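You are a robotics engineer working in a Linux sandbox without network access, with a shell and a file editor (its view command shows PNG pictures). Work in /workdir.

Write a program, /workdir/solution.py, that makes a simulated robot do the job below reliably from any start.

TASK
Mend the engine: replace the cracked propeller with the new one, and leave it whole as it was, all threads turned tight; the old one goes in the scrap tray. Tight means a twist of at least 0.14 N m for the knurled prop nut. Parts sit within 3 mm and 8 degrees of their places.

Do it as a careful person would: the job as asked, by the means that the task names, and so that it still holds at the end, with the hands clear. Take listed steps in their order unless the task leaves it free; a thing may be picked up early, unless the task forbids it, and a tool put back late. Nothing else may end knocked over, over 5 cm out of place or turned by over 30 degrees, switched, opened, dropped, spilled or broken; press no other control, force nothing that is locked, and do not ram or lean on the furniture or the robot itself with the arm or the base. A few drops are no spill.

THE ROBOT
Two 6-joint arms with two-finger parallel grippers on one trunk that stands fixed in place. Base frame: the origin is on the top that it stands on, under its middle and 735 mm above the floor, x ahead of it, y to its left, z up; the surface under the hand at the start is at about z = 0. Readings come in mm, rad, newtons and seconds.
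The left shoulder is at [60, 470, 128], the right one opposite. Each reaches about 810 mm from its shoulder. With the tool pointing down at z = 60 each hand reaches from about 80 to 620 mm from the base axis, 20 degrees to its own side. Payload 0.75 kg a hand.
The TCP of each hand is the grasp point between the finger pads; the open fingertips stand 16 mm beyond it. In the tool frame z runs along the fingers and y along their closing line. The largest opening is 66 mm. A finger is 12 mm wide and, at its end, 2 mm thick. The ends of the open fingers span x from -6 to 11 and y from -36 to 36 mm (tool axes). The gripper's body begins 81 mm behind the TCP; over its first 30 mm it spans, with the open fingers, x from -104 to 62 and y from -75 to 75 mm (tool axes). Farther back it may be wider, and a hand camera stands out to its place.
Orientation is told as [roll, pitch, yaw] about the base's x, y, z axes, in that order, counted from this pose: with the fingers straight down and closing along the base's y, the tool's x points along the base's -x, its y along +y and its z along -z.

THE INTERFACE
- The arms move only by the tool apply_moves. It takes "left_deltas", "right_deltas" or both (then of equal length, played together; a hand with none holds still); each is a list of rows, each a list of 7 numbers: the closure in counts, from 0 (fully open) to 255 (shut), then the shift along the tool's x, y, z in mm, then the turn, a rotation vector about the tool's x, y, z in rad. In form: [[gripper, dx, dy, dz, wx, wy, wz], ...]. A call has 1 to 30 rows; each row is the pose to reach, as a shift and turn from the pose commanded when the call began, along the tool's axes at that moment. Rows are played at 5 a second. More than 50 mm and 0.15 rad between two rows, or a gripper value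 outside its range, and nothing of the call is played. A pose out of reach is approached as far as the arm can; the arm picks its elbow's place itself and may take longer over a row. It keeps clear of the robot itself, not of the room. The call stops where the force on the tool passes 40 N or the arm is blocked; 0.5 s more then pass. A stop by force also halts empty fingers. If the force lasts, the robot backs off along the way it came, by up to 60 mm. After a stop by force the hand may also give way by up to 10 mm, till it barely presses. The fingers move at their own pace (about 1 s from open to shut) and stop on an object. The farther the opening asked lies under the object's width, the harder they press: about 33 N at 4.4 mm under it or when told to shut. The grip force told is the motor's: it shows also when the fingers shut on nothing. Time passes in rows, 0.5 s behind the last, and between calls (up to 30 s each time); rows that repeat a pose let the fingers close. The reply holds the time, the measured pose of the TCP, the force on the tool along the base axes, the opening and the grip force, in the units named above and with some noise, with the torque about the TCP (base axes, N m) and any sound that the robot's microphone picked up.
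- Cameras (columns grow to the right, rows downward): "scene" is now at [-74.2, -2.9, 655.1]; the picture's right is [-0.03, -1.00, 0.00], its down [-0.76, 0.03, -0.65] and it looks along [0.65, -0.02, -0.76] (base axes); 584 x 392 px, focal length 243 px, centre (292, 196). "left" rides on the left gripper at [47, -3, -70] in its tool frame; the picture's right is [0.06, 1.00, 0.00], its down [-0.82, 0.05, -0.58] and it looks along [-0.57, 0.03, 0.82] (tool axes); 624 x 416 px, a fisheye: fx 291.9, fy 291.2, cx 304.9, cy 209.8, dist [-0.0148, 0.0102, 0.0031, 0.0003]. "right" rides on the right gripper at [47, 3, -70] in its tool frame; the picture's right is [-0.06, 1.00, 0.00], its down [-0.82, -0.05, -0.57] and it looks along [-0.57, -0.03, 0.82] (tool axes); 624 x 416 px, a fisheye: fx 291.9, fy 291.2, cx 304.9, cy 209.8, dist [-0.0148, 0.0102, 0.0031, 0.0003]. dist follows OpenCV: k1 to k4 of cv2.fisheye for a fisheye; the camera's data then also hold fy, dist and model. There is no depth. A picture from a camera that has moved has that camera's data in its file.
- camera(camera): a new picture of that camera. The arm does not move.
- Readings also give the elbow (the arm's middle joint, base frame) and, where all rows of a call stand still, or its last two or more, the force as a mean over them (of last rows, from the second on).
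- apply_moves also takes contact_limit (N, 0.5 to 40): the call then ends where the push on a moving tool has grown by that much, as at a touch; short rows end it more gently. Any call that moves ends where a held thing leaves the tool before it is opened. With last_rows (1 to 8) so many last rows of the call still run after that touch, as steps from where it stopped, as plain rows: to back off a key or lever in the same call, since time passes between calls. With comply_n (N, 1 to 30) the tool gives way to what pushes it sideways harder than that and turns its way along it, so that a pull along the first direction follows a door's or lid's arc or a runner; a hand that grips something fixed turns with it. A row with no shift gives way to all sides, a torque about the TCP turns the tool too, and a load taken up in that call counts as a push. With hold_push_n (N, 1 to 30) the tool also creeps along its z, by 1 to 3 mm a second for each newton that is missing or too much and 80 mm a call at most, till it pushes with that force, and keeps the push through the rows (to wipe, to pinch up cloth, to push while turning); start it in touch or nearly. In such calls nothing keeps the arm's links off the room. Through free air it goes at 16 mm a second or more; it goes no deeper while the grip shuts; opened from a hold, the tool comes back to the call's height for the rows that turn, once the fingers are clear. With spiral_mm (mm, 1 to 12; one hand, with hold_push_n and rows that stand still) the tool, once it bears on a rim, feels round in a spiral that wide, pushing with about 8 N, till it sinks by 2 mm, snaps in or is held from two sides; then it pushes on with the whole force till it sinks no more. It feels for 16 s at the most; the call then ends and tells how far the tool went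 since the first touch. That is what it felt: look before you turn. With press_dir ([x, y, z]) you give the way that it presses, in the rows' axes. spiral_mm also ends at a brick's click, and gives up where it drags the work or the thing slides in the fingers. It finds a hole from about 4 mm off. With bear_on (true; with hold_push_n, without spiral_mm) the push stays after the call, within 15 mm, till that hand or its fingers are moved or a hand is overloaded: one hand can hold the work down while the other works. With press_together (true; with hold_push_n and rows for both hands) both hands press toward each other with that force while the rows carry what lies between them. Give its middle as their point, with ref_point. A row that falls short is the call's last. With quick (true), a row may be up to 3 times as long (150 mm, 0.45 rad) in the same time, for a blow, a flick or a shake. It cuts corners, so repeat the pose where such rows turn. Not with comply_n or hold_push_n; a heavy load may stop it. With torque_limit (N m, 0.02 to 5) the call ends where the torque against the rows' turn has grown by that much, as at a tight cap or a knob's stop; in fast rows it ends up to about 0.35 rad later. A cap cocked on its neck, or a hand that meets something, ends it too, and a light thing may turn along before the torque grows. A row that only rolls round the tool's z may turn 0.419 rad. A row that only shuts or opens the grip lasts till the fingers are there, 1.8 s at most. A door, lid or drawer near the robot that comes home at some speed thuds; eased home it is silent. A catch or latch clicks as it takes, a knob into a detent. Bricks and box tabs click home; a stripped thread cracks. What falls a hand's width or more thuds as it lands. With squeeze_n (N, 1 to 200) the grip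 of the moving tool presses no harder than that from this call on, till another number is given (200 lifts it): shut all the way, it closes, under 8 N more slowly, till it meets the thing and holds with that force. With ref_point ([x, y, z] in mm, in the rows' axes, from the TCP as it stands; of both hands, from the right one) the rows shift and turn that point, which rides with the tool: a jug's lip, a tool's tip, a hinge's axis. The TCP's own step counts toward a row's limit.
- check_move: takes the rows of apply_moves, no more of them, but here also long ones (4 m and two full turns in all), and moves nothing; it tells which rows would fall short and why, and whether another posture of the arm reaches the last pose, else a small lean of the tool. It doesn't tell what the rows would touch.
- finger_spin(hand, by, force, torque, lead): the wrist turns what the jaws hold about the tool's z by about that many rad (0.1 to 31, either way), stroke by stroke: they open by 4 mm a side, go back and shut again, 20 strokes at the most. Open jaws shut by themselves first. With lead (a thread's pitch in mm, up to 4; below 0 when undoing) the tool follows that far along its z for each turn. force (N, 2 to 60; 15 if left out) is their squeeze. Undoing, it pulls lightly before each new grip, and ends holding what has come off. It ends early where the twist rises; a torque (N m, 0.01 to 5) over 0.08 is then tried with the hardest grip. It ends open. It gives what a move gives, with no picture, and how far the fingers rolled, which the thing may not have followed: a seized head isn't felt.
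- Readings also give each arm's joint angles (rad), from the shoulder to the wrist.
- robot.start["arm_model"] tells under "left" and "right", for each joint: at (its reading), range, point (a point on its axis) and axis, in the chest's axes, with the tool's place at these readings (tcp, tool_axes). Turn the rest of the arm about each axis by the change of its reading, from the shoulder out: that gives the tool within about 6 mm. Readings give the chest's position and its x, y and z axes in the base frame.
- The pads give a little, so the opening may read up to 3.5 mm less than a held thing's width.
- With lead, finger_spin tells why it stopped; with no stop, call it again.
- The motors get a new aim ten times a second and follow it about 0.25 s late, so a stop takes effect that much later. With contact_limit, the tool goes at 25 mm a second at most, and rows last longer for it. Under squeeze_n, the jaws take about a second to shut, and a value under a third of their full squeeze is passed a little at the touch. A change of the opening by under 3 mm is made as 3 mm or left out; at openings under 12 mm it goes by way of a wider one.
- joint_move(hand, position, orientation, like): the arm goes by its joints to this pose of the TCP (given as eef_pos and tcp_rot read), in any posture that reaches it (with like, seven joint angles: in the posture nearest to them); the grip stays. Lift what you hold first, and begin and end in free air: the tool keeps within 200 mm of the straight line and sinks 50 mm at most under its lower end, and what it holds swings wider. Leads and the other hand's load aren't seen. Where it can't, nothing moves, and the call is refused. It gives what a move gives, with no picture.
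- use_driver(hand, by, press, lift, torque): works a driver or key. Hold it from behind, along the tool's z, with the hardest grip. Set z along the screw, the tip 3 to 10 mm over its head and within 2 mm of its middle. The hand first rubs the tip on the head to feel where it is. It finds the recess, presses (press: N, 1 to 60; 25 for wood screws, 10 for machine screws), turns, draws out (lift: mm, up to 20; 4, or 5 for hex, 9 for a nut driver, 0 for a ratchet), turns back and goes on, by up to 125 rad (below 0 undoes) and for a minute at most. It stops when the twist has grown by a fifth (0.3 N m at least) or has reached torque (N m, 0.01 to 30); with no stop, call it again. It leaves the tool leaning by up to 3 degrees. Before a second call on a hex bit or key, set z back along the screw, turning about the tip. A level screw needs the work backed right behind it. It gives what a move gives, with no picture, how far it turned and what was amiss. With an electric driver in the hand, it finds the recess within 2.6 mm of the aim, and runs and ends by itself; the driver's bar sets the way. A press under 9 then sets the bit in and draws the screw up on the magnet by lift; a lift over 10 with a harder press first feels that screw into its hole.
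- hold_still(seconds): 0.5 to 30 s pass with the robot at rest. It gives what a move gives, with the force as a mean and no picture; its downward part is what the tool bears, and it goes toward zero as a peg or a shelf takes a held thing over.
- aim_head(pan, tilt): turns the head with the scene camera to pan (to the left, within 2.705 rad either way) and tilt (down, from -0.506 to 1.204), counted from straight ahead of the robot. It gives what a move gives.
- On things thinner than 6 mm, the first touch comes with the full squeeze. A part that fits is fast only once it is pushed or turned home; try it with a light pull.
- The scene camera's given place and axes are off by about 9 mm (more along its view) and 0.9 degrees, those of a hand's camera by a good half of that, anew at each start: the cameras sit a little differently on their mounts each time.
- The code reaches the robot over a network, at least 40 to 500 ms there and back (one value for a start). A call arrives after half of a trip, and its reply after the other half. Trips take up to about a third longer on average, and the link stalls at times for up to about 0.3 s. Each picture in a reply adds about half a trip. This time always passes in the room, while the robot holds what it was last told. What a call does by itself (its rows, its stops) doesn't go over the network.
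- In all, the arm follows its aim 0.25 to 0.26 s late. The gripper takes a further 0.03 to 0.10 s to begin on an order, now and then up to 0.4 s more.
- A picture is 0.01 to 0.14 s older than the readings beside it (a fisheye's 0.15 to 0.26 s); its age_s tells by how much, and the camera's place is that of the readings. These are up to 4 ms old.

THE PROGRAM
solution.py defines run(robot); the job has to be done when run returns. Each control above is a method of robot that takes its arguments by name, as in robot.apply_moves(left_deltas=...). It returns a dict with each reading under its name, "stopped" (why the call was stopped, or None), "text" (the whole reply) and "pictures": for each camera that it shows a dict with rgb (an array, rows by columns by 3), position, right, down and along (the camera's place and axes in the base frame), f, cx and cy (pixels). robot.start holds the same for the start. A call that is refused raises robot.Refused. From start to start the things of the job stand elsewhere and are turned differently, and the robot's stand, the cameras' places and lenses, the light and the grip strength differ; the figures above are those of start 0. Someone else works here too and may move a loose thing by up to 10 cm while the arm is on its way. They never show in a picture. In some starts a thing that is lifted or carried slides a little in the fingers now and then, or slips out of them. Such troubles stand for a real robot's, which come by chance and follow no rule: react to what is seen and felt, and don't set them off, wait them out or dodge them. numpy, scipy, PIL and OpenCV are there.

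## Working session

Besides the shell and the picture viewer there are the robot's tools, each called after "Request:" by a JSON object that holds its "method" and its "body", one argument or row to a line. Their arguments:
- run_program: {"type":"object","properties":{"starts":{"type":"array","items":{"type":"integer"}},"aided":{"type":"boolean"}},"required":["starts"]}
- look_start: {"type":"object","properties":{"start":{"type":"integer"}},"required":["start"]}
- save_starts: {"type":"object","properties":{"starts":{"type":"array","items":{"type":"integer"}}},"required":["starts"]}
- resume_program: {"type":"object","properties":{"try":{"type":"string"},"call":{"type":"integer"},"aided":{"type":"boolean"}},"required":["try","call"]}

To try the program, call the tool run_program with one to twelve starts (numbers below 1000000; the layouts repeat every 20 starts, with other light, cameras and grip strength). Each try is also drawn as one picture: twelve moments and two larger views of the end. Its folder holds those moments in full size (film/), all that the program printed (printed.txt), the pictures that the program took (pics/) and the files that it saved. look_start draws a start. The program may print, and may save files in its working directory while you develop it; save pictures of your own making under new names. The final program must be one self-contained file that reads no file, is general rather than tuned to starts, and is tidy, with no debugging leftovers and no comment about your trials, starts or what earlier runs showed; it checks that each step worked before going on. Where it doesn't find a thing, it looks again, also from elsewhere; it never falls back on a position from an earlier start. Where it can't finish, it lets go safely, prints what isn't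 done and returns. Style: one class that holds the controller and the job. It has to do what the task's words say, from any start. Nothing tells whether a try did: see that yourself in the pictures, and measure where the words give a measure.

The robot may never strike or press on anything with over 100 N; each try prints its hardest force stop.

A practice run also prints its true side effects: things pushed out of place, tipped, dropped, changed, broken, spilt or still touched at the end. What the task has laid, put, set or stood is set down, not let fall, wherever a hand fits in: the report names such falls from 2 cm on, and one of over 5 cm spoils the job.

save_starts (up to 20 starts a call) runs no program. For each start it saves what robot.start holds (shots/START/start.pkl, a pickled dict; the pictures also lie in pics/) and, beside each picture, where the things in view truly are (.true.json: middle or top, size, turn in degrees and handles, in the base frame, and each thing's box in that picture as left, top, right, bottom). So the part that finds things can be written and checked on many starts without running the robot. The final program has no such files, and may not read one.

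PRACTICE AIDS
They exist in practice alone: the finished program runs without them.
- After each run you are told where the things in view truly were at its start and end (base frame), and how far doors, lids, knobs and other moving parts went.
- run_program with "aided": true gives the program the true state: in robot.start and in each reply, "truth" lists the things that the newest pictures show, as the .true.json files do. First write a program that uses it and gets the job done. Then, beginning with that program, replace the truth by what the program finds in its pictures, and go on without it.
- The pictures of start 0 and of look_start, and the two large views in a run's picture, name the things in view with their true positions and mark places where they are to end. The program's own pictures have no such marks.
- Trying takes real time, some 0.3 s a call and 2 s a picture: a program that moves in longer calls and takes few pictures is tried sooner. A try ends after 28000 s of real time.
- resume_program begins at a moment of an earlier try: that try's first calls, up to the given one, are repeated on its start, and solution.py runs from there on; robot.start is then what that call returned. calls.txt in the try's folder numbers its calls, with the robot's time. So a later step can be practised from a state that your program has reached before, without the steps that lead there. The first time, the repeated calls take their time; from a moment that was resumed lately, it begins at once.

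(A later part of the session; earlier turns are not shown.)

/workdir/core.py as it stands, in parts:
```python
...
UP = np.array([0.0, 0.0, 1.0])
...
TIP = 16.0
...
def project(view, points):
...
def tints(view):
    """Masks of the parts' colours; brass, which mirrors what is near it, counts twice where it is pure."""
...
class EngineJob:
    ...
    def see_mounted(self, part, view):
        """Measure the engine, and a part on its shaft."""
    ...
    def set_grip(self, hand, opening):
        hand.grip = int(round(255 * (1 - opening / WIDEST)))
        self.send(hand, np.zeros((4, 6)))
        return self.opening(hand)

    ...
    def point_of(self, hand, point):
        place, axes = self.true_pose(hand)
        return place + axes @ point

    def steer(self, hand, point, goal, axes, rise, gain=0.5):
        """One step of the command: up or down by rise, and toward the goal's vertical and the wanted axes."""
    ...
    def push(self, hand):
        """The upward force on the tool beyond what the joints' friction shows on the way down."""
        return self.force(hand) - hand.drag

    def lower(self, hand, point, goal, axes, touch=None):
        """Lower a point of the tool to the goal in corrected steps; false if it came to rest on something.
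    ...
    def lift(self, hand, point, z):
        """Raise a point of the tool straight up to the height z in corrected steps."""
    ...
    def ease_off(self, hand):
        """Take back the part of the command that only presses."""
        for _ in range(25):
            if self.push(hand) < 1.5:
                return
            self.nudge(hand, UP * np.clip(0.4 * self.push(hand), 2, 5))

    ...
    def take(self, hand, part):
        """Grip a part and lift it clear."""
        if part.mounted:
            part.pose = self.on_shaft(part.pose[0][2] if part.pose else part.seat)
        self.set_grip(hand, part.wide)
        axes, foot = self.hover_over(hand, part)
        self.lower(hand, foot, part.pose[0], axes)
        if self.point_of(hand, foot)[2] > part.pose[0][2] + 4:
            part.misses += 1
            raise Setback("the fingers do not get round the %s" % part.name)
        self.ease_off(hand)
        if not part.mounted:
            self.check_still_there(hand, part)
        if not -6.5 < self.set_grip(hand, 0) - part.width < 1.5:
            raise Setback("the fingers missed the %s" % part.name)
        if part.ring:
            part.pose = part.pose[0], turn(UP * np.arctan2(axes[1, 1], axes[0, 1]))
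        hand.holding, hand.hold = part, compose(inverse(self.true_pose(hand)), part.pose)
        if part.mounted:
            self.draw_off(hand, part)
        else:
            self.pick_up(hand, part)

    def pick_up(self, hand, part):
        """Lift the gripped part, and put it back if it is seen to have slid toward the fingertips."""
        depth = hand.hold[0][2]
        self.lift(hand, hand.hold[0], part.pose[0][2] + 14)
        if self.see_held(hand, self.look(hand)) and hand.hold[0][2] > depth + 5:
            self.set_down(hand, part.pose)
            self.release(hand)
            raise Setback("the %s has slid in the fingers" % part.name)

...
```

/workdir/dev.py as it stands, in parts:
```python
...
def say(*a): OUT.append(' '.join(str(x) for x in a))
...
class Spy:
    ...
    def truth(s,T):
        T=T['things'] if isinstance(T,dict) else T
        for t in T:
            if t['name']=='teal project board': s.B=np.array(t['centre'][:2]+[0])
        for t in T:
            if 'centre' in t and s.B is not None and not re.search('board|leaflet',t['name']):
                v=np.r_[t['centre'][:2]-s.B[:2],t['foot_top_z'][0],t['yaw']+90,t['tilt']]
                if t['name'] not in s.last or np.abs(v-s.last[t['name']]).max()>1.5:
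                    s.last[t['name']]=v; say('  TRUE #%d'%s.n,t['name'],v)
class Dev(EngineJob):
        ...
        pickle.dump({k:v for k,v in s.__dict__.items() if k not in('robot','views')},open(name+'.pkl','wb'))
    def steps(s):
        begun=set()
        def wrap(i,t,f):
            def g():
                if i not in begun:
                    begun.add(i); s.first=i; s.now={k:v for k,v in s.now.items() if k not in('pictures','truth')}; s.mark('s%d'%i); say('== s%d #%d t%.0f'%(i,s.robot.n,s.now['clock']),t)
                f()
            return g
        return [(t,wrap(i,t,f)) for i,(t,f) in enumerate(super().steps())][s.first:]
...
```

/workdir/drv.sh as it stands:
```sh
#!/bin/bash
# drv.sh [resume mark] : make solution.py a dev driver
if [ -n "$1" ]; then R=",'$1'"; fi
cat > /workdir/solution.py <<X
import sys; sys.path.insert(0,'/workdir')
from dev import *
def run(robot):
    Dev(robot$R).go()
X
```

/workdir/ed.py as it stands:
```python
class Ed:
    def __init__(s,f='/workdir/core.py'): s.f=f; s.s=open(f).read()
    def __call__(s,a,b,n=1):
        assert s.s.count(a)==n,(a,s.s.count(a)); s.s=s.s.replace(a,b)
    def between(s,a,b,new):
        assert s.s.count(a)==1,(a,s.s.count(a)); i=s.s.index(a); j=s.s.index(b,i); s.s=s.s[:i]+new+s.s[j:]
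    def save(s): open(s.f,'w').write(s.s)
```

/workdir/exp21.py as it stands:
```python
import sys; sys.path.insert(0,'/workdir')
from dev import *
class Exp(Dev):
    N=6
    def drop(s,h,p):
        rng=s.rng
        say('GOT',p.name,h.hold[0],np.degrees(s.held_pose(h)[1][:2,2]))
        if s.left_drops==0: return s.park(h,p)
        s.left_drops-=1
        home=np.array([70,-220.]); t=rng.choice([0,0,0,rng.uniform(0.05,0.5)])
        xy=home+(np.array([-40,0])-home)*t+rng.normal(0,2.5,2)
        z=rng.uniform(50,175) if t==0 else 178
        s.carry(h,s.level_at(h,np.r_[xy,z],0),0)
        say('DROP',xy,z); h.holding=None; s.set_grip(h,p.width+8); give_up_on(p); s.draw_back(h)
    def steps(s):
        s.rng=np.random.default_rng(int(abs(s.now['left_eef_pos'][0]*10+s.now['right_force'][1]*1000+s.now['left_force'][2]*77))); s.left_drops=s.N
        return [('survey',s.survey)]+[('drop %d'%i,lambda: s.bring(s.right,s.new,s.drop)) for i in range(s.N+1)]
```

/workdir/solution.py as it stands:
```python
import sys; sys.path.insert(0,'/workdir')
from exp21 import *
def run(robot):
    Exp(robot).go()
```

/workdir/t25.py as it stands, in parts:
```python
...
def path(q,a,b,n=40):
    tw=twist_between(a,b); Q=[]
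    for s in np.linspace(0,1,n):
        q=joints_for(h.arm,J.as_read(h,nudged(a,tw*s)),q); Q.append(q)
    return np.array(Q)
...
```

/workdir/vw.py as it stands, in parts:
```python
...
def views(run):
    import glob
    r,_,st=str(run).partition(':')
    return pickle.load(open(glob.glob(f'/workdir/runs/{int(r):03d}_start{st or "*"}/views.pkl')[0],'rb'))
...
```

```bash
cd /workdir && for s in 240 241; do echo "--- $s"; sed 's/  */ /g; s/\[ /[/g; s/ \]/]/g' runs/063_start$s/dev.txt | awk '/^DROP/{on=1} on' | grep -v '^ #\|^ view' | awk '/TRUE/{l=$0;next}{if(l)print l;l="";print}' | cut -c1-110 | head -17; done; sed 's/  */ /g; s/\[ /[/g; s/ \]/]/g' runs/063_start240/dev.txt | grep -B14 -A3 -m1 '!!' | cut -c1-120
```

```text
--- 240
DROP [70. -221.3] 115.58053571336654
 TRUE #34 new propeller [51. -204. 12. -14. 0.]
 see new propeller True [-39.6 -2.2 109.2] y-0.3 | stand [-39.6 -2.1 12.] y-0.2
 see new propeller True [-40. -0.7 109.7] y0.0 | stand [-40.2 -0.7 12.] y-0.2
 lower False [-40. 0.1 152.5] goal [-40. -0.7 109.7] drag 2.9
 SETBACK the fingers do not get round the new propeller
 !! #65 stopped in row 3 (right hand): the held thing left the tool; the commanded pose is now the measured on
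 see new propeller True [-40.1 -0.7 109.6] y0.0 | stand [-40.3 -0.7 12.] y-0.2
 lower False [-40.2 -0.9 153.7] goal [-40.1 -0.7 109.6] drag 2.9
 SETBACK the fingers do not get round the new propeller
 !! #84 stopped in row 3 (right hand): the held thing left the tool; the commanded pose is now the measured on
 see new propeller True [-40. -0.7 109.7] y0.0 | stand [-40.2 -0.7 12.] y-0.2
 lower False [-40.2 -0. 154.1] goal [-40. -0.7 109.7] drag 2.9
 SETBACK the fingers do not get round the new propeller
 see new propeller True [-40.1 -0.8 109.6] y0.0 | stand [-40.2 -0.8 12.] y-0.2
 lower False [-40.4 0.1 154.] goal [-40.1 -0.8 109.6] drag 2.9
 SETBACK the fingers do not get round the new propeller
--- 241
DROP [33.9 -143.8] 178
 TRUE #36 new propeller [32. -144. 12. 0. 0.]
 !! #36 None ['heard: thud']
 see new propeller True [-39.8 -1.7 110.1] y-0.0 | stand [-39.9 -1.8 12.] y1.0
 see new propeller True [-40.2 -0.4 109.4] y0.0 | stand [-40.4 -0.5 12.] y1.0
 lower False [-40.4 -1. 153.2] goal [-40.2 -0.4 109.4] drag 2.7
 SETBACK the fingers do not get round the new propeller
 see new propeller True [-40.2 -0.5 109.4] y0.0 | stand [-40.4 -0.6 12.] y1.0
 lower False [-40.2 0.4 153.8] goal [-40.2 -0.5 109.4] drag 2.7
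 SETBACK the fingers do not get round the new propeller
 see new propeller True [-40.2 -0.6 109.4] y-0.0 | stand [-40.4 -0.6 12.] y1.0
 TRUE #79 spinner cone [-40. 0. 106. -2. 0.]
 lower False [-40.5 1.7 153.] goal [-40.2 -0.6 109.4] drag 2.7
 SETBACK the fingers do not get round the new propeller
 !! #84 stopped in row 3 (right hand): the held thing left the tool; the commanded pose is now the measured on
 see new propeller True [-40.1 -0.5 109.3] y-0.0 | stand [-40.3 -0.6 12.] y1.0
 lower False [-40.2 0.4 153.] goal [-40.1 -0.5 109.3] drag 2.7
 #53 r [-40.2 2.5 171.7] cz-11 Fz 14.9 Tz 0.06 op 39.5 
 #54 r [-40.2 2.4 171.3] cz-18 Fz 15.9 Tz -0.02 op 39.8 
 #55 r [-40.3 2.6 171.] cz-25 Fz 15.0 Tz 0.0 op 40.0 
 #56 r [-40.3 2.7 170.5] cz-31 Fz 18.9 Tz 0.03 op 40.2 
 lower False [-40. 0.1 152.5] goal [-40. -0.7 109.7] drag 2.9
 SETBACK the fingers do not get round the new propeller
 #57 r [-40.3 2.8 170.6] cz-26 Fz 21.1 Tz 0.0 op 40.2 
 #58 r [-40.3 2.8 170.6] cz-21 Fz 12.3 Tz 0.04 op 40.5 
 #59 r [-40.1 2.8 170.6] cz-17 Fz 9.7 Tz 0.05 op 40.5 
 #60 r [-40.1 2.8 170.6] cz-15 Fz 6.1 Tz 0.03 op 40.2 
 #61 r [-40.1 2.8 170.7] cz-13 Fz 4.5 Tz 0.05 op 40.2 
 #62 r [-40.1 2.8 170.8] cz-11 Fz 2.9 Tz 0.02 op 40.2 
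 #63 r [-39.9 2.9 170.9] cz-6 Fz 0.0 Tz 0.02 op 40.0 
 #64 r [-40. 2.6 171.2] cz-1 Fz 0.2 Tz 0.05 op 40.0 
 !! #65 stopped in row 3 (right hand): the held thing left the tool; the commanded pose is now the measured one ['stoppe
 #65 r [-39.4 1.7 172.6] cz0 Fz 5.4 Tz -0.01 op 38.8 
 #66 r [-39.5 1.6 172.6] cz2 Fz 2.9 Tz 0.04 op 38.8 
 #67 r [-40. 0.5 179.3] cz0 Fz -3.9 Tz 0.02 op 38.0 
```

```bash
cd /workdir && for s in 242 243; do echo "--- $s"; sed 's/  */ /g; s/\[ /[/g; s/ \]/]/g' runs/063_start$s/dev.txt | awk '/^DROP/{on=1} /stand \[/{if(on)exit} on' | awk '/op [0-9]/{o=$NF} /missed/{$0=$0" "o} !/^ #|^ view/' | awk '/TRUE/{l=$0;next}{if(l)print l;l="";print}' | sed 's/new propeller//; s/the fingers//' | cut -c1-90 | uniq | awk '/ see  ?False/{n++;next}{if(n)print " (unseen x"n")";n=0;print}' | head -60; done
```

```text
--- 242
DROP [72.4 -222.2] 51.20280393637061
 TRUE #35  [50. -221. 9. -3. 23.]
 see  True [50.1 -222.8 20.4] y-3.4 
 see  True [49. -225. 22.2] y-4.1 
 lower False [49.9 -225.1 24.1] goal [49. -225. 22.2] drag 2.9
 see  True [48.4 -226.6 21.7] y-4.5 
 TRUE #68  [42. -221. 12. -4. 0.]
 SETBACK  missed the  0.0
 see  True [42.2 -220.3 11.7] y-3.7 
 lower False [42.7 -219.9 17.8] goal [42.2 -220.3 11.7] drag 2.8
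 SETBACK  do not get round the 
 see  True [42.2 -219.9 11.2] y-3.7 
 lower True [44.1 -219.4 11.5] goal [42.2 -219.9 11.2] drag 2.9
 TRUE #133 prop washer [-40. 0. 121. 0. 0.]
 see  True [42.2 -220. 11.6] y-3.7 
 TRUE #134  [46. -221. 7. -4. 71.]
 SETBACK  missed the  0.7
 TRUE #137  [40. -220. 8. -1. 90.]
 (unseen x1)
 see  True [41.3 -219.8 10.7] y-3.4 
 (unseen x1)
 SETBACK cannot get over the 
--- 243
DROP [71.5 -218.6] 147.40853672549184
 TRUE #35 drone prop [36. 719. 215. 91. 0.]
 !! #35 None ['heard: thud']
 TRUE #45 drone prop [36. 719. 215. 91. 0.]
 see  True [97.7 -224.9 10.5] y19.9 
 TRUE #49 drone prop [36. 719. 215. 91. 0.]
 see  True [97.5 -225.3 11.6] y19.9 
 TRUE #62 drone prop [36. 719. 215. 91. 0.]
 lower False [97.8 -224.6 18.1] goal [97.5 -225.3 11.6] drag 2.9
 SETBACK  do not get round the 
 TRUE #83 drone prop [36. 719. 215. 91. 0.]
 see  True [97.9 -226.5 10.1] y19.8 
 TRUE #96 drone prop [36. 719. 215. 91. 0.]
 lower False [99. -226.7 18.1] goal [97.9 -226.5 10.1] drag 3.7
 SETBACK  do not get round the 
 TRUE #117 drone prop [36. 719. 215. 91. 0.]
 see  True [97.5 -225.2 11.7] y19.9 
 TRUE #130 drone prop [36. 719. 215. 91. 0.]
 lower True [98. -224.7 12.6] goal [97.5 -225.2 11.7] drag 3.3
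 TRUE #131 drone prop [36. 719. 215. 91. 0.]
 see  True [97.5 -225.1 11.7] y19.8 
 TRUE #132 drone prop [36. 719. 215. 91. 0.]
 SETBACK  missed the  0.5
 TRUE #150 drone prop [36. 719. 215. 91. 0.]
 (unseen x1)
 TRUE #153 drone prop [36. 719. 215. 91. 0.]
 (unseen x1)
 TRUE #155 drone prop [36. 719. 215. 91. 0.]
 see  True [100.6 -229.3 1.1] y23.0 
 TRUE #158 drone prop [36. 719. 215. 91. 0.]
 (unseen x1)
 TRUE #161 drone prop [36. 719. 215. 91. 0.]
 (unseen x1)
 TRUE #163 drone prop [36. 719. 215. 91. 0.]
 see  True [104.6 -231.2 -7.2] y23.3 
 TRUE #166 drone prop [36. 719. 215. 91. 0.]
 (unseen x1)
 TRUE #169 drone prop [36. 719. 215. 91. 0.]
 (unseen x1)
 TRUE #171 drone prop [36. 719. 215. 91. 0.]
 see  True [107.7 -232.2 -14.] y23.7 
 TRUE #174 drone prop [36. 719. 215. 91. 0.]
 (unseen x1)
 TRUE #177 drone prop [36. 719. 215. 91. 0.]
 (unseen x1)
 TRUE #179 drone prop [36. 719. 215. 91. 0.]
 see  True [110.1 -233.2 -20.8] y23.6 
 TRUE #182 drone prop [36. 719. 215. 91. 0.]
 (unseen x1)
 TRUE #185 drone prop [36. 719. 215. 91. 0.]
 (unseen x1)
 TRUE #187 drone prop [36. 719. 215. 91. 0.]
 see  True [114.4 -235.1 -28.] y24.5 
 SETBACK cannot get over the 
 TRUE #192 drone prop [36. 719. 215. 91. 0.]
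 (unseen x1)
 TRUE #195 drone prop [36. 719. 215. 91. 0.]
 (unseen x1)
 TRUE #197 drone prop [36. 719. 215. 91. 0.]
 see  True [116.1 -236. -32.5] y17.3 
```

```bash
cd /workdir && cp core_v13.py core.py && cat > /tmp/e.py <<'X'
import sys; sys.path.insert(0,'/workdir')
from ed import Ed
rep=Ed()
rep('''            part.misses += 1
''','''            part.misses += 1
            if part in (self.old, self.new) and not part.mounted and part.misses % 2 == 0:
                self.drag_aside(hand, part, axes)
''')
rep('''    def pick_up(self, hand, part):
''','''    def drag_aside(self, hand, propeller, axes):
        """Drag a propeller lengthwise, with the shut fingertips in its bore, from what stands beside its hub."""
        tip, bore = np.array([4.2, 0, TIP]), propeller.pose[0] + UP * propeller.height
        way = propeller.pose[1][:, 1] * np.copysign(1, -propeller.pose[1][:, 1] @ bore)
        self.ease_off(hand)
        self.lift(hand, tip, bore[2] + 12)
        self.set_grip(hand, 0)
        self.lower(hand, tip, bore - UP * 10, axes, bore[2] + 2)
        for goal in np.linspace(bore, bore + 45 * way, 16):
            if np.linalg.norm((goal - self.point_of(hand, tip))[:2]) > 12:
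                break
            self.steer(hand, tip, goal, axes, np.clip(0.3 * (self.push(hand) - 2), -1, 1.5), 0.7)
        self.ease_off(hand)
        self.lift(hand, tip, bore[2] + 12)

    def pick_up(self, hand, part):
''')
rep("part in (self.old, self.new) and","part.oblong and not part.fallen and")
rep.save()
rep=Ed('/workdir/exp21.py')
rep('''    def steps(s):''','''    def see_mounted(s,p,v): return p is not s.new and super().see_mounted(p,v)
    def drag_aside(s,*a): say('DRAG'); super().drag_aside(*a)
    def steps(s):''')
rep.save()
rep=Ed('/workdir/dev.py')
rep("'board|leaflet'","'board|leaflet|drone'")
rep.save()
X
python3 /tmp/e.py; awk 'length>120' core.py
cat > dl.sh <<'X'
#!/bin/bash
# dl.sh RUN_start : drop log
sed 's/  */ /g; s/\[ /[/g; s/ \]/]/g' runs/$1/dev.txt | awk '/^DROP/{on=1} on' | awk '/op [0-9]/{o=$NF} /missed/{$0=$0" "o} !/^ #|^ view|held|thud/' | awk -v p="${2:-new prop}" '/TRUE/{if($0~p)l=$0;next}{if(l)print l;l="";print}' | sed 's/new propeller//; s/the fingers//; s/goal.*//' | cut -c1-80 | awk '/ see .*False/{n++;next} /^ see/{s=$0;next} /^ lower/{next} {if(n)printf " (unseen x%d)",n;n=0; if(s)printf "%s",s; s=""; if(/^DROP/)printf "\nDROP"; else printf " %s;",$0}'; echo
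X
chmod +x dl.sh
```

```text
(no output)
```

Request:
{"method": "run_program", "body": {
  "starts": [240,241,242,243],
  "aided": true
}}

```text
start 240: the program ran to its end; ended at 182 s after 146 calls; force stops 0; side effects: none; picture: runs/064_start240/film.png
truly, at the start (base frame, mm): engine stand middle [327.0, -10.0, 77.0], turned -89.0 degrees; new propeller middle [442.0, -229.0, 26.0], turned -89.0 degrees; spinner cone middle [329.0, -10.0, 140.0], turned -89.0 degrees; cracked propeller middle [329.0, -10.0, 115.0], turned -89.0 degrees; scrap tray top [457.0, 196.0, 16.0], turned -89.0 degrees; teal project board middle [369.0, -10.0, 14.0], turned -89.0 degrees; scrap tray middle [457.0, 196.0, 23.0], turned -89.0 degrees; engine leaflet middle [646.0, -109.0, 133.0], turned -90.0 degrees
truly, at the end (base frame, mm): engine stand middle [327.0, -10.0, 77.0], turned -89.0 degrees; new propeller middle [515.0, -225.0, 18.0], turned 98.0 degrees; spinner cone middle [329.0, -10.0, 140.0], turned -89.0 degrees; cracked propeller middle [329.0, -10.0, 115.0], turned -89.0 degrees; scrap tray top [457.0, 196.0, 16.0], turned -89.0 degrees; scrap tray middle [457.0, 196.0, 23.0], turned -89.0 degrees; teal project board middle [369.0, -10.0, 14.0], turned -89.0 degrees; engine leaflet middle [646.0, -109.0, 133.0], turned -90.0 degrees
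Stopped: the new propeller is not to be seen. Not done: drop 3; drop 4; drop 5; drop 6.

start 241: the program ran to its end; ended at 446 s after 322 calls; force stops 0; side effects: none; picture: runs/064_start241/film.png
truly, at the start (base frame, mm): engine stand middle [328.0, -20.0, 77.0], turned -90.0 degrees; new propeller middle [440.0, -240.0, 26.0], turned -90.0 degrees; spinner cone middle [330.0, -20.0, 140.0], turned -90.0 degrees; cracked propeller middle [330.0, -20.0, 115.0], turned -90.0 degrees; scrap tray top [460.0, 185.0, 16.0], turned -90.0 degrees; teal project board middle [370.0, -20.0, 14.0], turned -90.0 degrees; scrap tray middle [460.0, 185.0, 23.0], turned -90.0 degrees; engine leaflet middle [641.0, -49.0, 133.0], turned -89.0 degrees
truly, at the end (base frame, mm): engine stand middle [322.0, -21.0, 77.0], turned -91.0 degrees; new propeller middle [527.0, -248.0, 6.0], turned -85.0 degrees; spinner cone middle [324.0, -21.0, 140.0], turned -91.0 degrees; cracked propeller middle [324.0, -21.0, 115.0], turned -91.0 degrees; scrap tray top [457.0, 182.0, 16.0], turned -91.0 degrees; scrap tray middle [457.0, 182.0, 23.0], turned -91.0 degrees; teal project board middle [363.0, -22.0, 14.0], turned -91.0 degrees; engine leaflet middle [642.0, -49.0, 133.0], turned -89.0 degrees
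Trying again: the fingers do not get round the new propeller
Trying again: the fingers do not get round the new propeller
Stopped: the new propeller is not to be seen. Not done: drop 4; drop 5; drop 6.

start 242: the program ran to its end; ended at 1517 s after 756 calls; force stops 0; side effects: none; picture: runs/064_start242/film.png
truly, at the start (base frame, mm): engine stand middle [328.0, -70.0, 77.0], turned -90.0 degrees; new propeller middle [440.0, -290.0, 26.0], turned -90.0 degrees; spinner cone middle [330.0, -70.0, 140.0], turned -90.0 degrees; cracked propeller middle [330.0, -70.0, 115.0], turned -90.0 degrees; scrap tray top [460.0, 135.0, 16.0], turned -90.0 degrees; teal project board middle [370.0, -70.0, 14.0], turned -90.0 degrees; scrap tray middle [460.0, 135.0, 23.0], turned -90.0 degrees; engine leaflet middle [644.0, -190.0, 133.0], turned -89.0 degrees
truly, at the end (base frame, mm): engine stand middle [328.0, -70.0, 77.0], turned -90.0 degrees; new propeller middle [473.0, -294.0, 25.0], turned -97.0 degrees; spinner cone middle [330.0, -70.0, 140.0], turned -90.0 degrees; cracked propeller middle [330.0, -70.0, 115.0], turned -90.0 degrees; scrap tray top [460.0, 135.0, 16.0], turned -90.0 degrees; teal project board middle [370.0, -70.0, 14.0], turned -90.0 degrees; scrap tray middle [460.0, 135.0, 23.0], turned -90.0 degrees; engine leaflet middle [644.0, -190.0, 133.0], turned -89.0 degrees
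Trying again: the fingers do not get round the new propeller
Trying again: cannot get over the new propeller
Trying again: cannot get over the new propeller
Trying again: cannot get over the new propeller
Trying again: cannot get over the new propeller
Trying again: cannot get over the new propeller
Trying again: cannot get over the new propeller
Trying again: cannot get over the new propeller
Trying again: cannot get over the new propeller
Trying again: cannot get over the new propeller
Trying again: cannot get over the new propeller
Trying again: cannot get over the new propeller
Trying again: cannot get over the new propeller
Stopped: too many setbacks. Not done: drop 2; drop 3; drop 4; drop 5; drop 6.

start 243: the program ran to its end; ended at 193 s after 154 calls; force stops 0; side effects: none; picture: runs/064_start243/film.png
truly, at the start (base frame, mm): engine stand middle [332.0, -56.0, 77.0], turned -89.0 degrees; new propeller middle [448.0, -274.0, 26.0], turned -89.0 degrees; spinner cone middle [334.0, -56.0, 140.0], turned -89.0 degrees; cracked propeller middle [334.0, -56.0, 115.0], turned -89.0 degrees; scrap tray top [460.0, 151.0, 16.0], turned -89.0 degrees; teal project board middle [374.0, -55.0, 14.0], turned -89.0 degrees; scrap tray middle [460.0, 151.0, 23.0], turned -89.0 degrees; engine leaflet middle [643.0, -70.0, 133.0], turned -90.0 degrees
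truly, at the end (base frame, mm): engine stand middle [332.0, -56.0, 77.0], turned -89.0 degrees; new propeller middle [513.0, -269.0, 18.0], turned 96.0 degrees; spinner cone middle [334.0, -56.0, 140.0], turned -89.0 degrees; cracked propeller middle [334.0, -56.0, 115.0], turned -89.0 degrees; scrap tray top [460.0, 151.0, 16.0], turned -89.0 degrees; scrap tray middle [460.0, 151.0, 23.0], turned -89.0 degrees; teal project board middle [374.0, -55.0, 14.0], turned -89.0 degrees; engine leaflet middle [643.0, -70.0, 133.0], turned -90.0 degrees
Stopped: the new propeller is not to be seen. Not done: drop 3; drop 4; drop 5; drop 6.
```

```bash
cd /workdir && for s in 240 241 242 243; do echo "--- $s"; ./dl.sh 064_start$s | cut -c1-520; done
```

```text
--- 240

DROP  TRUE #34  [58. -189. 12. -3. 0.]; see  True [56.1 -189.7 11.8] y-3.7   TRUE #74  [57. -189. 26. -3. 0.]; GOT  [3.1 0. 16.6] [-0.4 0.2];  TRUE #79  [41. -159. 182. 180. 0.];
DROP  TRUE #80  [40. -159. 12. 180. 0.]; see  True [37.7 -159.2 11.9] y-0.3   TRUE #109  [42. -158. 33. 180. 0.]; GOT  [6.6 -0. 17.6] [0.2 -0.1];  TRUE #113  [76. -216. 151. 180. 1.];
DROP  TRUE #114  [146. -215. 12. 188. 180.]; (unseen x12) == end #146 t182 real 170;
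--- 241

DROP  TRUE #36  [34. -144. 12. -1. 0.]; see  True [34. -143.6 11.8] y-0.7   TRUE #64  [35. -144. 27. -1. 0.]; GOT  [6.7 -0. 17.4] [0.6 0.2];  TRUE #68  [74. -218. 68. 0. 1.];
DROP  TRUE #69  [94. -219. 12. 4. 180.]; (unseen x1) see  True [94. -218.6 10.5] y4.2   SETBACK  do not get round the ;  TRUE #125  [92. -219. 12. 4. 180.]; (unseen x1) see  True [96.2 -219.3 9.8] y4.4  DRAG;  TRUE #188  [94. -219. 12. 3. 180.];  TRUE #204  [91. -180. 12. 3. 180.];  SETBACK  do not get round the ; see  True [93.6 -176.1 11.1] y4.5   TRUE #255  [90. -179. 27. 3. 180.]; GOT  [6.6 -0.2 18.3] [-1.6 0.4];  TRUE #258  [28. -139. 174. -1. 177.];
DROP  TRUE #260  [28. -138. 12. -1. 180.]; see  True [29.9 -136.9 11.1] y-0.1   TRUE #291  [29. -139. 29. -1. 180.]; GOT  [6.5 -0.2 19.1] [-1.3 0.3];  TRUE #295  [72. -222. 167. -1. 179.];
DROP  TRUE #296  [164. -226. 0. 5. 0.]; (unseen x12) == end #322 t445 real 456;
--- 242

DROP  TRUE #35  [46. -211. 12. -8. 0.]; see  True [46.1 -210.8 11.7] y-7.9   TRUE #52  [-5. -239. 12. -6. 0.];  SETBACK  do not get round the ; (unseen x1) see  True [-4.5 -238.2 11.9] y-6.3   TRUE #111  [-5. -239. 27. -6. 1.]; GOT  [2.1 -0. 17.1] [1.1 0.1];  TRUE #115  [70. -217. 75. 0. 1.];
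DROP  TRUE #116  [103. -224. 8. -7. 90.]; (unseen x11) see  True [102. -233.6 19.2] y-7.9   SETBACK cannot get over the ; (unseen x10) see  True [101.7 -234. 19.5] y-7.9   SETBACK cannot get over the ; (unseen x10) see  True [100.7 -234.7 21.3] y-7.9   SETBACK cannot get over the ; (unseen x10) see  True [101.4 -234.4 19.9] y-8.0   SETBACK cannot get over the ; (unseen x10) see  True [100.8 -234.6 20.8] y-8.0   SETBACK cannot get over the ; (unseen x10) see  True [100.9 -233.9 20.9] y-8.0   SETBACK cannot get over 
--- 243

DROP  TRUE #34  [85. -245. 12. -10. 0.]; see  True [80.7 -246.3 11.7] y-11.3   TRUE #70  [84. -245. 26. -15. 1.]; GOT  [1.4 -0.1 15.8] [-0.4 -1.];  TRUE #74  [74. -222. 151. 1. 0.];
DROP  TRUE #75  [35. -226. 12. 4. 0.]; see  True [30.8 -226.5 11.5] y2.8   TRUE #110  [34. -227. 27. 4. 0.]; GOT  [3.2 -0. 16.] [-0.1 0.1];  TRUE #115  [78. -216. 112. 184. 1.];
DROP  TRUE #116  [139. -214. 12. 186. 0.]; (unseen x12) == end #154 t193 real 179;
```

```bash
cd /workdir && cat > /tmp/v.py <<'X'
import sys; sys.path.insert(0,'/workdir')
from vw import *
ims=[]
for r,xy in (('64:240',(146,-215)),('64:241',(164,-226)),('64:243',(139,-214)),('64:242',(103,-224))):
    V=[v for v in views(r)[-12:] if v.hand=='right']
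    v=min(V,key=lambda v:np.linalg.norm(project(v,np.r_[xy,12.])-v.centre))
    p=project(v,np.r_[xy,12.]).astype(int); print(r,v.tool[0],p)
    x0,y0=np.clip(p-[80,130],0,[624-160,416-260])
    m=tints(v)['orange']
    hsv=cv2.cvtColor(v.soft+1,cv2.COLOR_RGB2HSV)
    for d in (0,30,-30):
        q=project(v,np.r_[xy[0]+d,xy[1]+3,20. if d==0 else 0]+[8*(d==0),0,0]).astype(int); print('  ',d,hsv[q[1],q[0]].round(2).tolist())
    ims.append(np.hstack([v.rgb[y0:y0+260,x0:x0+160,::-1],np.dstack([np.uint8(m*255)]*3)[y0:y0+260,x0:x0+160]]))
cv2.imwrite('/tmp/m.png',np.hstack(ims))
X
python3 /tmp/v.py
```

```text
64:240 [ -39.  -248.8  242.3] [338 223]
   0 [26.639999389648438, 0.6100000143051147, 135.9199981689453]
   30 [27.520000457763672, 0.6200000047683716, 118.30999755859375]
   -30 [176.5399932861328, 0.5199999809265137, 70.73999786376953]
64:241 [ -38.1 -249.8  242.8] [333 234]
   0 [27.959999084472656, 0.5600000023841858, 142.36000061035156]
   30 [28.219999313354492, 0.41999998688697815, 101.41999816894531]
   -30 [176.6699981689453, 0.49000000953674316, 77.04000091552734]
64:243 [ -39.3 -248.7  245.5] [338 218]
   0 [27.559999465942383, 0.6100000143051147, 162.5800018310547]
   30 [30.100000381469727, 0.5299999713897705, 121.30000305175781]
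   -30 [177.9600067138672, 0.5, 74.38999938964844]
64:242 [ 100.8 -278.9  210.2] [294 134]
   0 [146.64999389648438, 0.20999999344348907, 66.2699966430664]
   30 [176.82000732421875, 0.4099999964237213, 117.36000061035156]
   -30 [13.989999771118164, 0.05000000074505806, 101.2300033569336]
```

View /tmp/m.png

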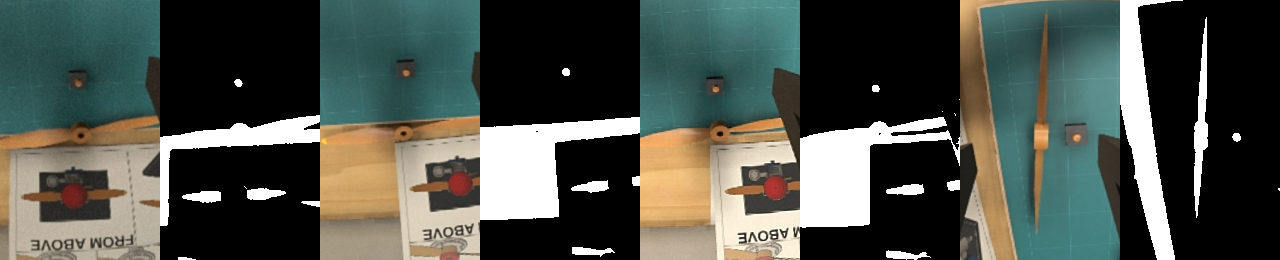

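```bash
cd /workdir && cp core.py core_v14.py && ./drv.sh
```

```text
(no output)
```

Request:
{"method": "run_program", "body": {
  "starts": [403,244,245,246,247,248,249,250,251,252,253,254],
  "aided": true
}}

```text
start 403: the program ran to its end; ended at 1204 s after 775 calls; force stops 0; side effects: none; picture: runs/065_start403/film.png
truly, at the start (base frame, mm): engine stand middle [332.0, -56.0, 77.0], turned -89.0 degrees; new propeller middle [448.0, -274.0, 26.0], turned -89.0 degrees; spinner cone middle [334.0, -56.0, 140.0], turned -89.0 degrees; cracked propeller middle [334.0, -56.0, 115.0], turned -89.0 degrees; scrap tray top [460.0, 151.0, 16.0], turned -89.0 degrees; teal project board middle [374.0, -55.0, 14.0], turned -89.0 degrees; scrap tray middle [460.0, 151.0, 23.0], turned -89.0 degrees; engine leaflet middle [643.0, -70.0, 133.0], turned -90.0 degrees
truly, at the end (base frame, mm): engine stand middle [329.0, -60.0, 77.0], turned -90.0 degrees; new propeller middle [332.0, -60.0, 115.0], turned -89.0 degrees; spinner cone middle [331.0, -60.0, 140.0], turned -90.0 degrees; cracked propeller middle [461.0, 152.0, 22.0], turned -88.0 degrees; scrap tray top [460.0, 152.0, 16.0], turned -89.0 degrees; scrap tray middle [460.0, 152.0, 23.0], turned -89.0 degrees; teal project board middle [374.0, -55.0, 14.0], turned -89.0 degrees; engine leaflet middle [643.0, -70.0, 133.0], turned -90.0 degrees; drone prop middle [296.0, 659.0, 219.0], turned -7.0 degrees; drone prop middle [410.0, 664.0, 219.0], turned 1.0 degrees
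The engine is mended.

start 244: the program ran to its end; ended at 1103 s after 745 calls; force stops 0; side effects: none; picture: runs/065_start244/film.png
truly, at the start (base frame, mm): engine stand middle [328.0, -20.0, 77.0], turned -90.0 degrees; new propeller middle [440.0, -240.0, 26.0], turned -90.0 degrees; spinner cone middle [330.0, -20.0, 140.0], turned -90.0 degrees; cracked propeller middle [330.0, -20.0, 115.0], turned -90.0 degrees; scrap tray top [460.0, 185.0, 16.0], turned -90.0 degrees; scrap tray middle [460.0, 185.0, 23.0], turned -90.0 degrees; teal project board middle [370.0, -20.0, 14.0], turned -90.0 degrees; engine leaflet middle [643.0, -20.0, 133.0], turned -90.0 degrees
truly, at the end (base frame, mm): engine stand middle [324.0, -26.0, 77.0], turned -93.0 degrees; new propeller middle [326.0, -27.0, 115.0], turned -93.0 degrees; spinner cone middle [326.0, -26.0, 140.0], turned -93.0 degrees; cracked propeller middle [458.0, 186.0, 22.0], turned -89.0 degrees; scrap tray top [453.0, 187.0, 16.0], turned -90.0 degrees; scrap tray middle [453.0, 187.0, 23.0], turned -90.0 degrees; teal project board middle [370.0, -20.0, 14.0], turned -90.0 degrees; engine leaflet middle [643.0, -20.0, 133.0], turned -90.0 degrees
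The engine is mended.

start 245: the program ran to its end; ended at 956 s after 774 calls; force stops 0; side effects: none; picture: runs/065_start245/film.png
truly, at the start (base frame, mm): engine stand middle [328.0, -20.0, 77.0], turned -90.0 degrees; new propeller middle [440.0, -240.0, 26.0], turned -90.0 degrees; spinner cone middle [330.0, -20.0, 140.0], turned -90.0 degrees; cracked propeller middle [330.0, -20.0, 115.0], turned -90.0 degrees; scrap tray top [460.0, 185.0, 16.0], turned -90.0 degrees; teal project board middle [370.0, -20.0, 14.0], turned -90.0 degrees; scrap tray middle [460.0, 185.0, 23.0], turned -90.0 degrees; engine leaflet middle [639.0, -38.0, 133.0], turned -91.0 degrees
truly, at the end (base frame, mm): engine stand middle [325.0, -27.0, 77.0], turned -92.0 degrees; new propeller middle [327.0, -27.0, 115.0], turned -91.0 degrees; spinner cone middle [327.0, -27.0, 140.0], turned -92.0 degrees; cracked propeller middle [460.0, 186.0, 22.0], turned -90.0 degrees; scrap tray top [459.0, 186.0, 16.0], turned -90.0 degrees; scrap tray middle [459.0, 186.0, 23.0], turned -90.0 degrees; teal project board middle [370.0, -20.0, 14.0], turned -90.0 degrees; engine leaflet middle [639.0, -38.0, 133.0], turned -91.0 degrees
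The engine is mended.

start 246: the program ran to its end; ended at 1136 s after 852 calls; force stops 0; side effects: none; picture: runs/065_start246/film.png
truly, at the start (base frame, mm): engine stand middle [328.0, -20.0, 77.0], turned -90.0 degrees; new propeller middle [440.0, -240.0, 26.0], turned -90.0 degrees; spinner cone middle [330.0, -20.0, 140.0], turned -90.0 degrees; cracked propeller middle [330.0, -20.0, 115.0], turned -90.0 degrees; scrap tray top [460.0, 185.0, 16.0], turned -90.0 degrees; teal project board middle [370.0, -20.0, 14.0], turned -90.0 degrees; scrap tray middle [460.0, 185.0, 23.0], turned -90.0 degrees; engine leaflet middle [643.0, -20.0, 133.0], turned -90.0 degrees
truly, at the end (base frame, mm): engine stand middle [325.0, -24.0, 77.0], turned -90.0 degrees; new propeller middle [327.0, -25.0, 115.0], turned -90.0 degrees; spinner cone middle [327.0, -24.0, 140.0], turned -91.0 degrees; cracked propeller middle [458.0, 185.0, 22.0], turned -90.0 degrees; scrap tray top [454.0, 186.0, 16.0], turned -90.0 degrees; scrap tray middle [454.0, 186.0, 23.0], turned -90.0 degrees; teal project board middle [370.0, -20.0, 14.0], turned -90.0 degrees; engine leaflet middle [643.0, -20.0, 133.0], turned -90.0 degrees
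The engine is mended.

start 247: the program ran to its end; ended at 1190 s after 819 calls; force stops 0; side effects: none; picture: runs/065_start247/film.png
truly, at the start (base frame, mm): engine stand middle [328.0, -19.0, 77.0], turned -91.0 degrees; new propeller middle [437.0, -241.0, 26.0], turned -91.0 degrees; spinner cone middle [330.0, -19.0, 140.0], turned -91.0 degrees; cracked propeller middle [330.0, -19.0, 115.0], turned -91.0 degrees; scrap tray top [464.0, 184.0, 16.0], turned -91.0 degrees; teal project board middle [370.0, -20.0, 14.0], turned -91.0 degrees; scrap tray middle [464.0, 184.0, 23.0], turned -91.0 degrees; engine leaflet middle [643.0, -20.0, 133.0], turned -90.0 degrees
truly, at the end (base frame, mm): engine stand middle [327.0, -23.0, 77.0], turned -92.0 degrees; new propeller middle [329.0, -23.0, 115.0], turned -91.0 degrees; spinner cone middle [329.0, -23.0, 140.0], turned -91.0 degrees; cracked propeller middle [463.0, 184.0, 22.0], turned -91.0 degrees; scrap tray top [461.0, 185.0, 16.0], turned -91.0 degrees; scrap tray middle [461.0, 185.0, 23.0], turned -91.0 degrees; teal project board middle [370.0, -20.0, 14.0], turned -91.0 degrees; engine leaflet middle [643.0, -20.0, 133.0], turned -90.0 degrees
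Trying again: the prop nut has been moved
The engine is mended.

start 248: the program ran to its end; ended at 1240 s after 827 calls; force stops 0; side effects: none; picture: runs/065_start248/film.png
truly, at the start (base frame, mm): engine stand middle [329.0, -30.0, 77.0], turned -89.0 degrees; new propeller middle [445.0, -248.0, 26.0], turned -89.0 degrees; spinner cone middle [331.0, -30.0, 140.0], turned -89.0 degrees; cracked propeller middle [331.0, -30.0, 115.0], turned -89.0 degrees; scrap tray top [456.0, 177.0, 16.0], turned -89.0 degrees; teal project board middle [371.0, -29.0, 14.0], turned -89.0 degrees; scrap tray middle [456.0, 177.0, 23.0], turned -89.0 degrees; engine leaflet middle [643.0, -10.0, 133.0], turned -91.0 degrees
truly, at the end (base frame, mm): engine stand middle [326.0, -35.0, 77.0], turned -89.0 degrees; new propeller middle [328.0, -36.0, 115.0], turned -89.0 degrees; spinner cone middle [328.0, -35.0, 140.0], turned -88.0 degrees; cracked propeller middle [458.0, 179.0, 22.0], turned -90.0 degrees; scrap tray top [459.0, 179.0, 16.0], turned -89.0 degrees; scrap tray middle [459.0, 179.0, 23.0], turned -89.0 degrees; teal project board middle [371.0, -29.0, 14.0], turned -89.0 degrees; engine leaflet middle [643.0, -10.0, 133.0], turned -91.0 degrees
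The engine is mended.

start 249: the program ran to its end; ended at 1052 s after 777 calls; force stops 0; side effects: none; picture: runs/065_start249/film.png
truly, at the start (base frame, mm): engine stand middle [329.0, -20.0, 77.0], turned -89.0 degrees; new propeller middle [445.0, -238.0, 26.0], turned -89.0 degrees; spinner cone middle [331.0, -20.0, 140.0], turned -89.0 degrees; cracked propeller middle [331.0, -20.0, 115.0], turned -89.0 degrees; scrap tray top [457.0, 187.0, 16.0], turned -89.0 degrees; teal project board middle [371.0, -20.0, 14.0], turned -89.0 degrees; scrap tray middle [457.0, 187.0, 23.0], turned -89.0 degrees; engine leaflet middle [643.0, -20.0, 133.0], turned -90.0 degrees
truly, at the end (base frame, mm): engine stand middle [325.0, -28.0, 77.0], turned -92.0 degrees; new propeller middle [327.0, -28.0, 115.0], turned -92.0 degrees; spinner cone middle [327.0, -28.0, 140.0], turned -92.0 degrees; cracked propeller middle [459.0, 189.0, 22.0], turned -90.0 degrees; scrap tray top [459.0, 188.0, 16.0], turned -90.0 degrees; scrap tray middle [459.0, 188.0, 23.0], turned -90.0 degrees; teal project board middle [371.0, -20.0, 14.0], turned -89.0 degrees; engine leaflet middle [643.0, -20.0, 133.0], turned -90.0 degrees
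The engine is mended.

start 250: the program ran to its end; ended at 1147 s after 814 calls; force stops 0; side effects: none; picture: runs/065_start250/film.png
truly, at the start (base frame, mm): engine stand middle [328.0, -20.0, 77.0], turned -90.0 degrees; new propeller middle [440.0, -240.0, 26.0], turned -90.0 degrees; spinner cone middle [330.0, -20.0, 140.0], turned -90.0 degrees; cracked propeller middle [330.0, -20.0, 115.0], turned -90.0 degrees; scrap tray top [460.0, 185.0, 16.0], turned -90.0 degrees; teal project board middle [370.0, -20.0, 14.0], turned -90.0 degrees; scrap tray middle [460.0, 185.0, 23.0], turned -90.0 degrees; engine leaflet middle [638.0, -37.0, 133.0], turned -91.0 degrees
truly, at the end (base frame, mm): engine stand middle [322.0, -28.0, 77.0], turned -92.0 degrees; new propeller middle [324.0, -27.0, 115.0], turned -92.0 degrees; spinner cone middle [324.0, -28.0, 140.0], turned -91.0 degrees; cracked propeller middle [461.0, 186.0, 22.0], turned -90.0 degrees; scrap tray top [459.0, 186.0, 16.0], turned -90.0 degrees; scrap tray middle [459.0, 186.0, 23.0], turned -90.0 degrees; teal project board middle [370.0, -20.0, 14.0], turned -90.0 degrees; engine leaflet middle [638.0, -37.0, 133.0], turned -91.0 degrees; drone prop middle [296.0, 709.0, 219.0], turned -7.0 degrees
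The engine is mended.

start 251: the program ran to its end; ended at 968 s after 782 calls; force stops 0; side effects: none; picture: runs/065_start251/film.png
truly, at the start (base frame, mm): engine stand middle [328.0, -70.0, 77.0], turned -90.0 degrees; new propeller middle [440.0, -290.0, 26.0], turned -90.0 degrees; spinner cone middle [330.0, -70.0, 140.0], turned -90.0 degrees; cracked propeller middle [330.0, -70.0, 115.0], turned -90.0 degrees; scrap tray top [460.0, 135.0, 16.0], turned -90.0 degrees; teal project board middle [370.0, -70.0, 14.0], turned -90.0 degrees; scrap tray middle [460.0, 135.0, 23.0], turned -90.0 degrees; engine leaflet middle [638.0, -63.0, 133.0], turned -91.0 degrees
truly, at the end (base frame, mm): engine stand middle [325.0, -73.0, 77.0], turned -90.0 degrees; new propeller middle [327.0, -74.0, 115.0], turned -89.0 degrees; spinner cone middle [327.0, -73.0, 140.0], turned -90.0 degrees; cracked propeller middle [460.0, 135.0, 22.0], turned -89.0 degrees; scrap tray top [454.0, 137.0, 16.0], turned -90.0 degrees; scrap tray middle [454.0, 137.0, 23.0], turned -90.0 degrees; teal project board middle [370.0, -70.0, 14.0], turned -90.0 degrees; engine leaflet middle [638.0, -63.0, 133.0], turned -91.0 degrees
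The engine is mended.

start 252: the program ran to its end; ended at 1036 s after 825 calls; force stops 0; side effects: none; picture: runs/065_start252/film.png
truly, at the start (base frame, mm): engine stand middle [282.0, -81.0, 77.0], turned -89.0 degrees; new propeller middle [397.0, -300.0, 26.0], turned -89.0 degrees; spinner cone middle [284.0, -81.0, 140.0], turned -89.0 degrees; cracked propeller middle [284.0, -81.0, 115.0], turned -89.0 degrees; scrap tray top [412.0, 125.0, 16.0], turned -89.0 degrees; carbon arm middle [491.0, 635.0, 218.0], turned 4.0 degrees; drone prop middle [360.0, 664.0, 219.0], turned 1.0 degrees; teal project board middle [324.0, -81.0, 14.0], turned -89.0 degrees; engine leaflet middle [593.0, -70.0, 133.0], turned -90.0 degrees; scrap tray middle [412.0, 125.0, 23.0], turned -89.0 degrees
truly, at the end (base frame, mm): engine stand middle [281.0, -85.0, 77.0], turned -89.0 degrees; new propeller middle [283.0, -85.0, 115.0], turned -89.0 degrees; spinner cone middle [283.0, -85.0, 140.0], turned -88.0 degrees; cracked propeller middle [411.0, 127.0, 22.0], turned -89.0 degrees; scrap tray top [407.0, 127.0, 16.0], turned -89.0 degrees; scrap tray middle [407.0, 127.0, 23.0], turned -89.0 degrees; teal project board middle [324.0, -81.0, 14.0], turned -89.0 degrees; engine leaflet middle [593.0, -70.0, 133.0], turned -90.0 degrees
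Trying again: the fingers missed the washer
The engine is mended.

start 253: the program ran to its end; ended at 1053 s after 796 calls; force stops 0; side effects: none; picture: runs/065_start253/film.png
truly, at the start (base frame, mm): engine stand middle [328.0, -20.0, 77.0], turned -90.0 degrees; new propeller middle [440.0, -240.0, 26.0], turned -90.0 degrees; spinner cone middle [330.0, -20.0, 140.0], turned -90.0 degrees; cracked propeller middle [330.0, -20.0, 115.0], turned -90.0 degrees; scrap tray top [460.0, 185.0, 16.0], turned -90.0 degrees; teal project board middle [370.0, -20.0, 14.0], turned -90.0 degrees; scrap tray middle [460.0, 185.0, 23.0], turned -90.0 degrees; engine leaflet middle [641.0, -10.0, 133.0], turned -89.0 degrees
truly, at the end (base frame, mm): engine stand middle [326.0, -24.0, 77.0], turned -90.0 degrees; new propeller middle [328.0, -24.0, 115.0], turned -90.0 degrees; spinner cone middle [328.0, -24.0, 140.0], turned -91.0 degrees; cracked propeller middle [457.0, 185.0, 22.0], turned -90.0 degrees; scrap tray top [454.0, 186.0, 16.0], turned -90.0 degrees; scrap tray middle [454.0, 186.0, 23.0], turned -90.0 degrees; teal project board middle [370.0, -20.0, 14.0], turned -90.0 degrees; engine leaflet middle [641.0, -10.0, 133.0], turned -89.0 degrees
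Trying again: the washer has been moved
The engine is mended.

start 254: the program ran to its end; ended at 1039 s after 805 calls; force stops 0; side effects: none; picture: runs/065_start254/film.png
truly, at the start (base frame, mm): engine stand middle [328.0, -20.0, 77.0], turned -90.0 degrees; new propeller middle [440.0, -240.0, 26.0], turned -90.0 degrees; spinner cone middle [330.0, -20.0, 140.0], turned -90.0 degrees; cracked propeller middle [330.0, -20.0, 115.0], turned -90.0 degrees; scrap tray top [460.0, 185.0, 16.0], turned -90.0 degrees; teal project board middle [370.0, -20.0, 14.0], turned -90.0 degrees; scrap tray middle [460.0, 185.0, 23.0], turned -90.0 degrees; engine leaflet middle [635.0, -2.0, 133.0], turned -90.0 degrees
truly, at the end (base frame, mm): engine stand middle [325.0, -25.0, 77.0], turned -90.0 degrees; new propeller middle [327.0, -25.0, 115.0], turned -90.0 degrees; spinner cone middle [327.0, -25.0, 140.0], turned -90.0 degrees; cracked propeller middle [456.0, 184.0, 22.0], turned -89.0 degrees; scrap tray top [454.0, 186.0, 16.0], turned -90.0 degrees; scrap tray middle [454.0, 186.0, 23.0], turned -90.0 degrees; teal project board middle [370.0, -20.0, 14.0], turned -90.0 degrees; engine leaflet middle [635.0, -2.0, 133.0], turned -90.0 degrees
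Trying again: the prop nut has been moved
The engine is mended.
```

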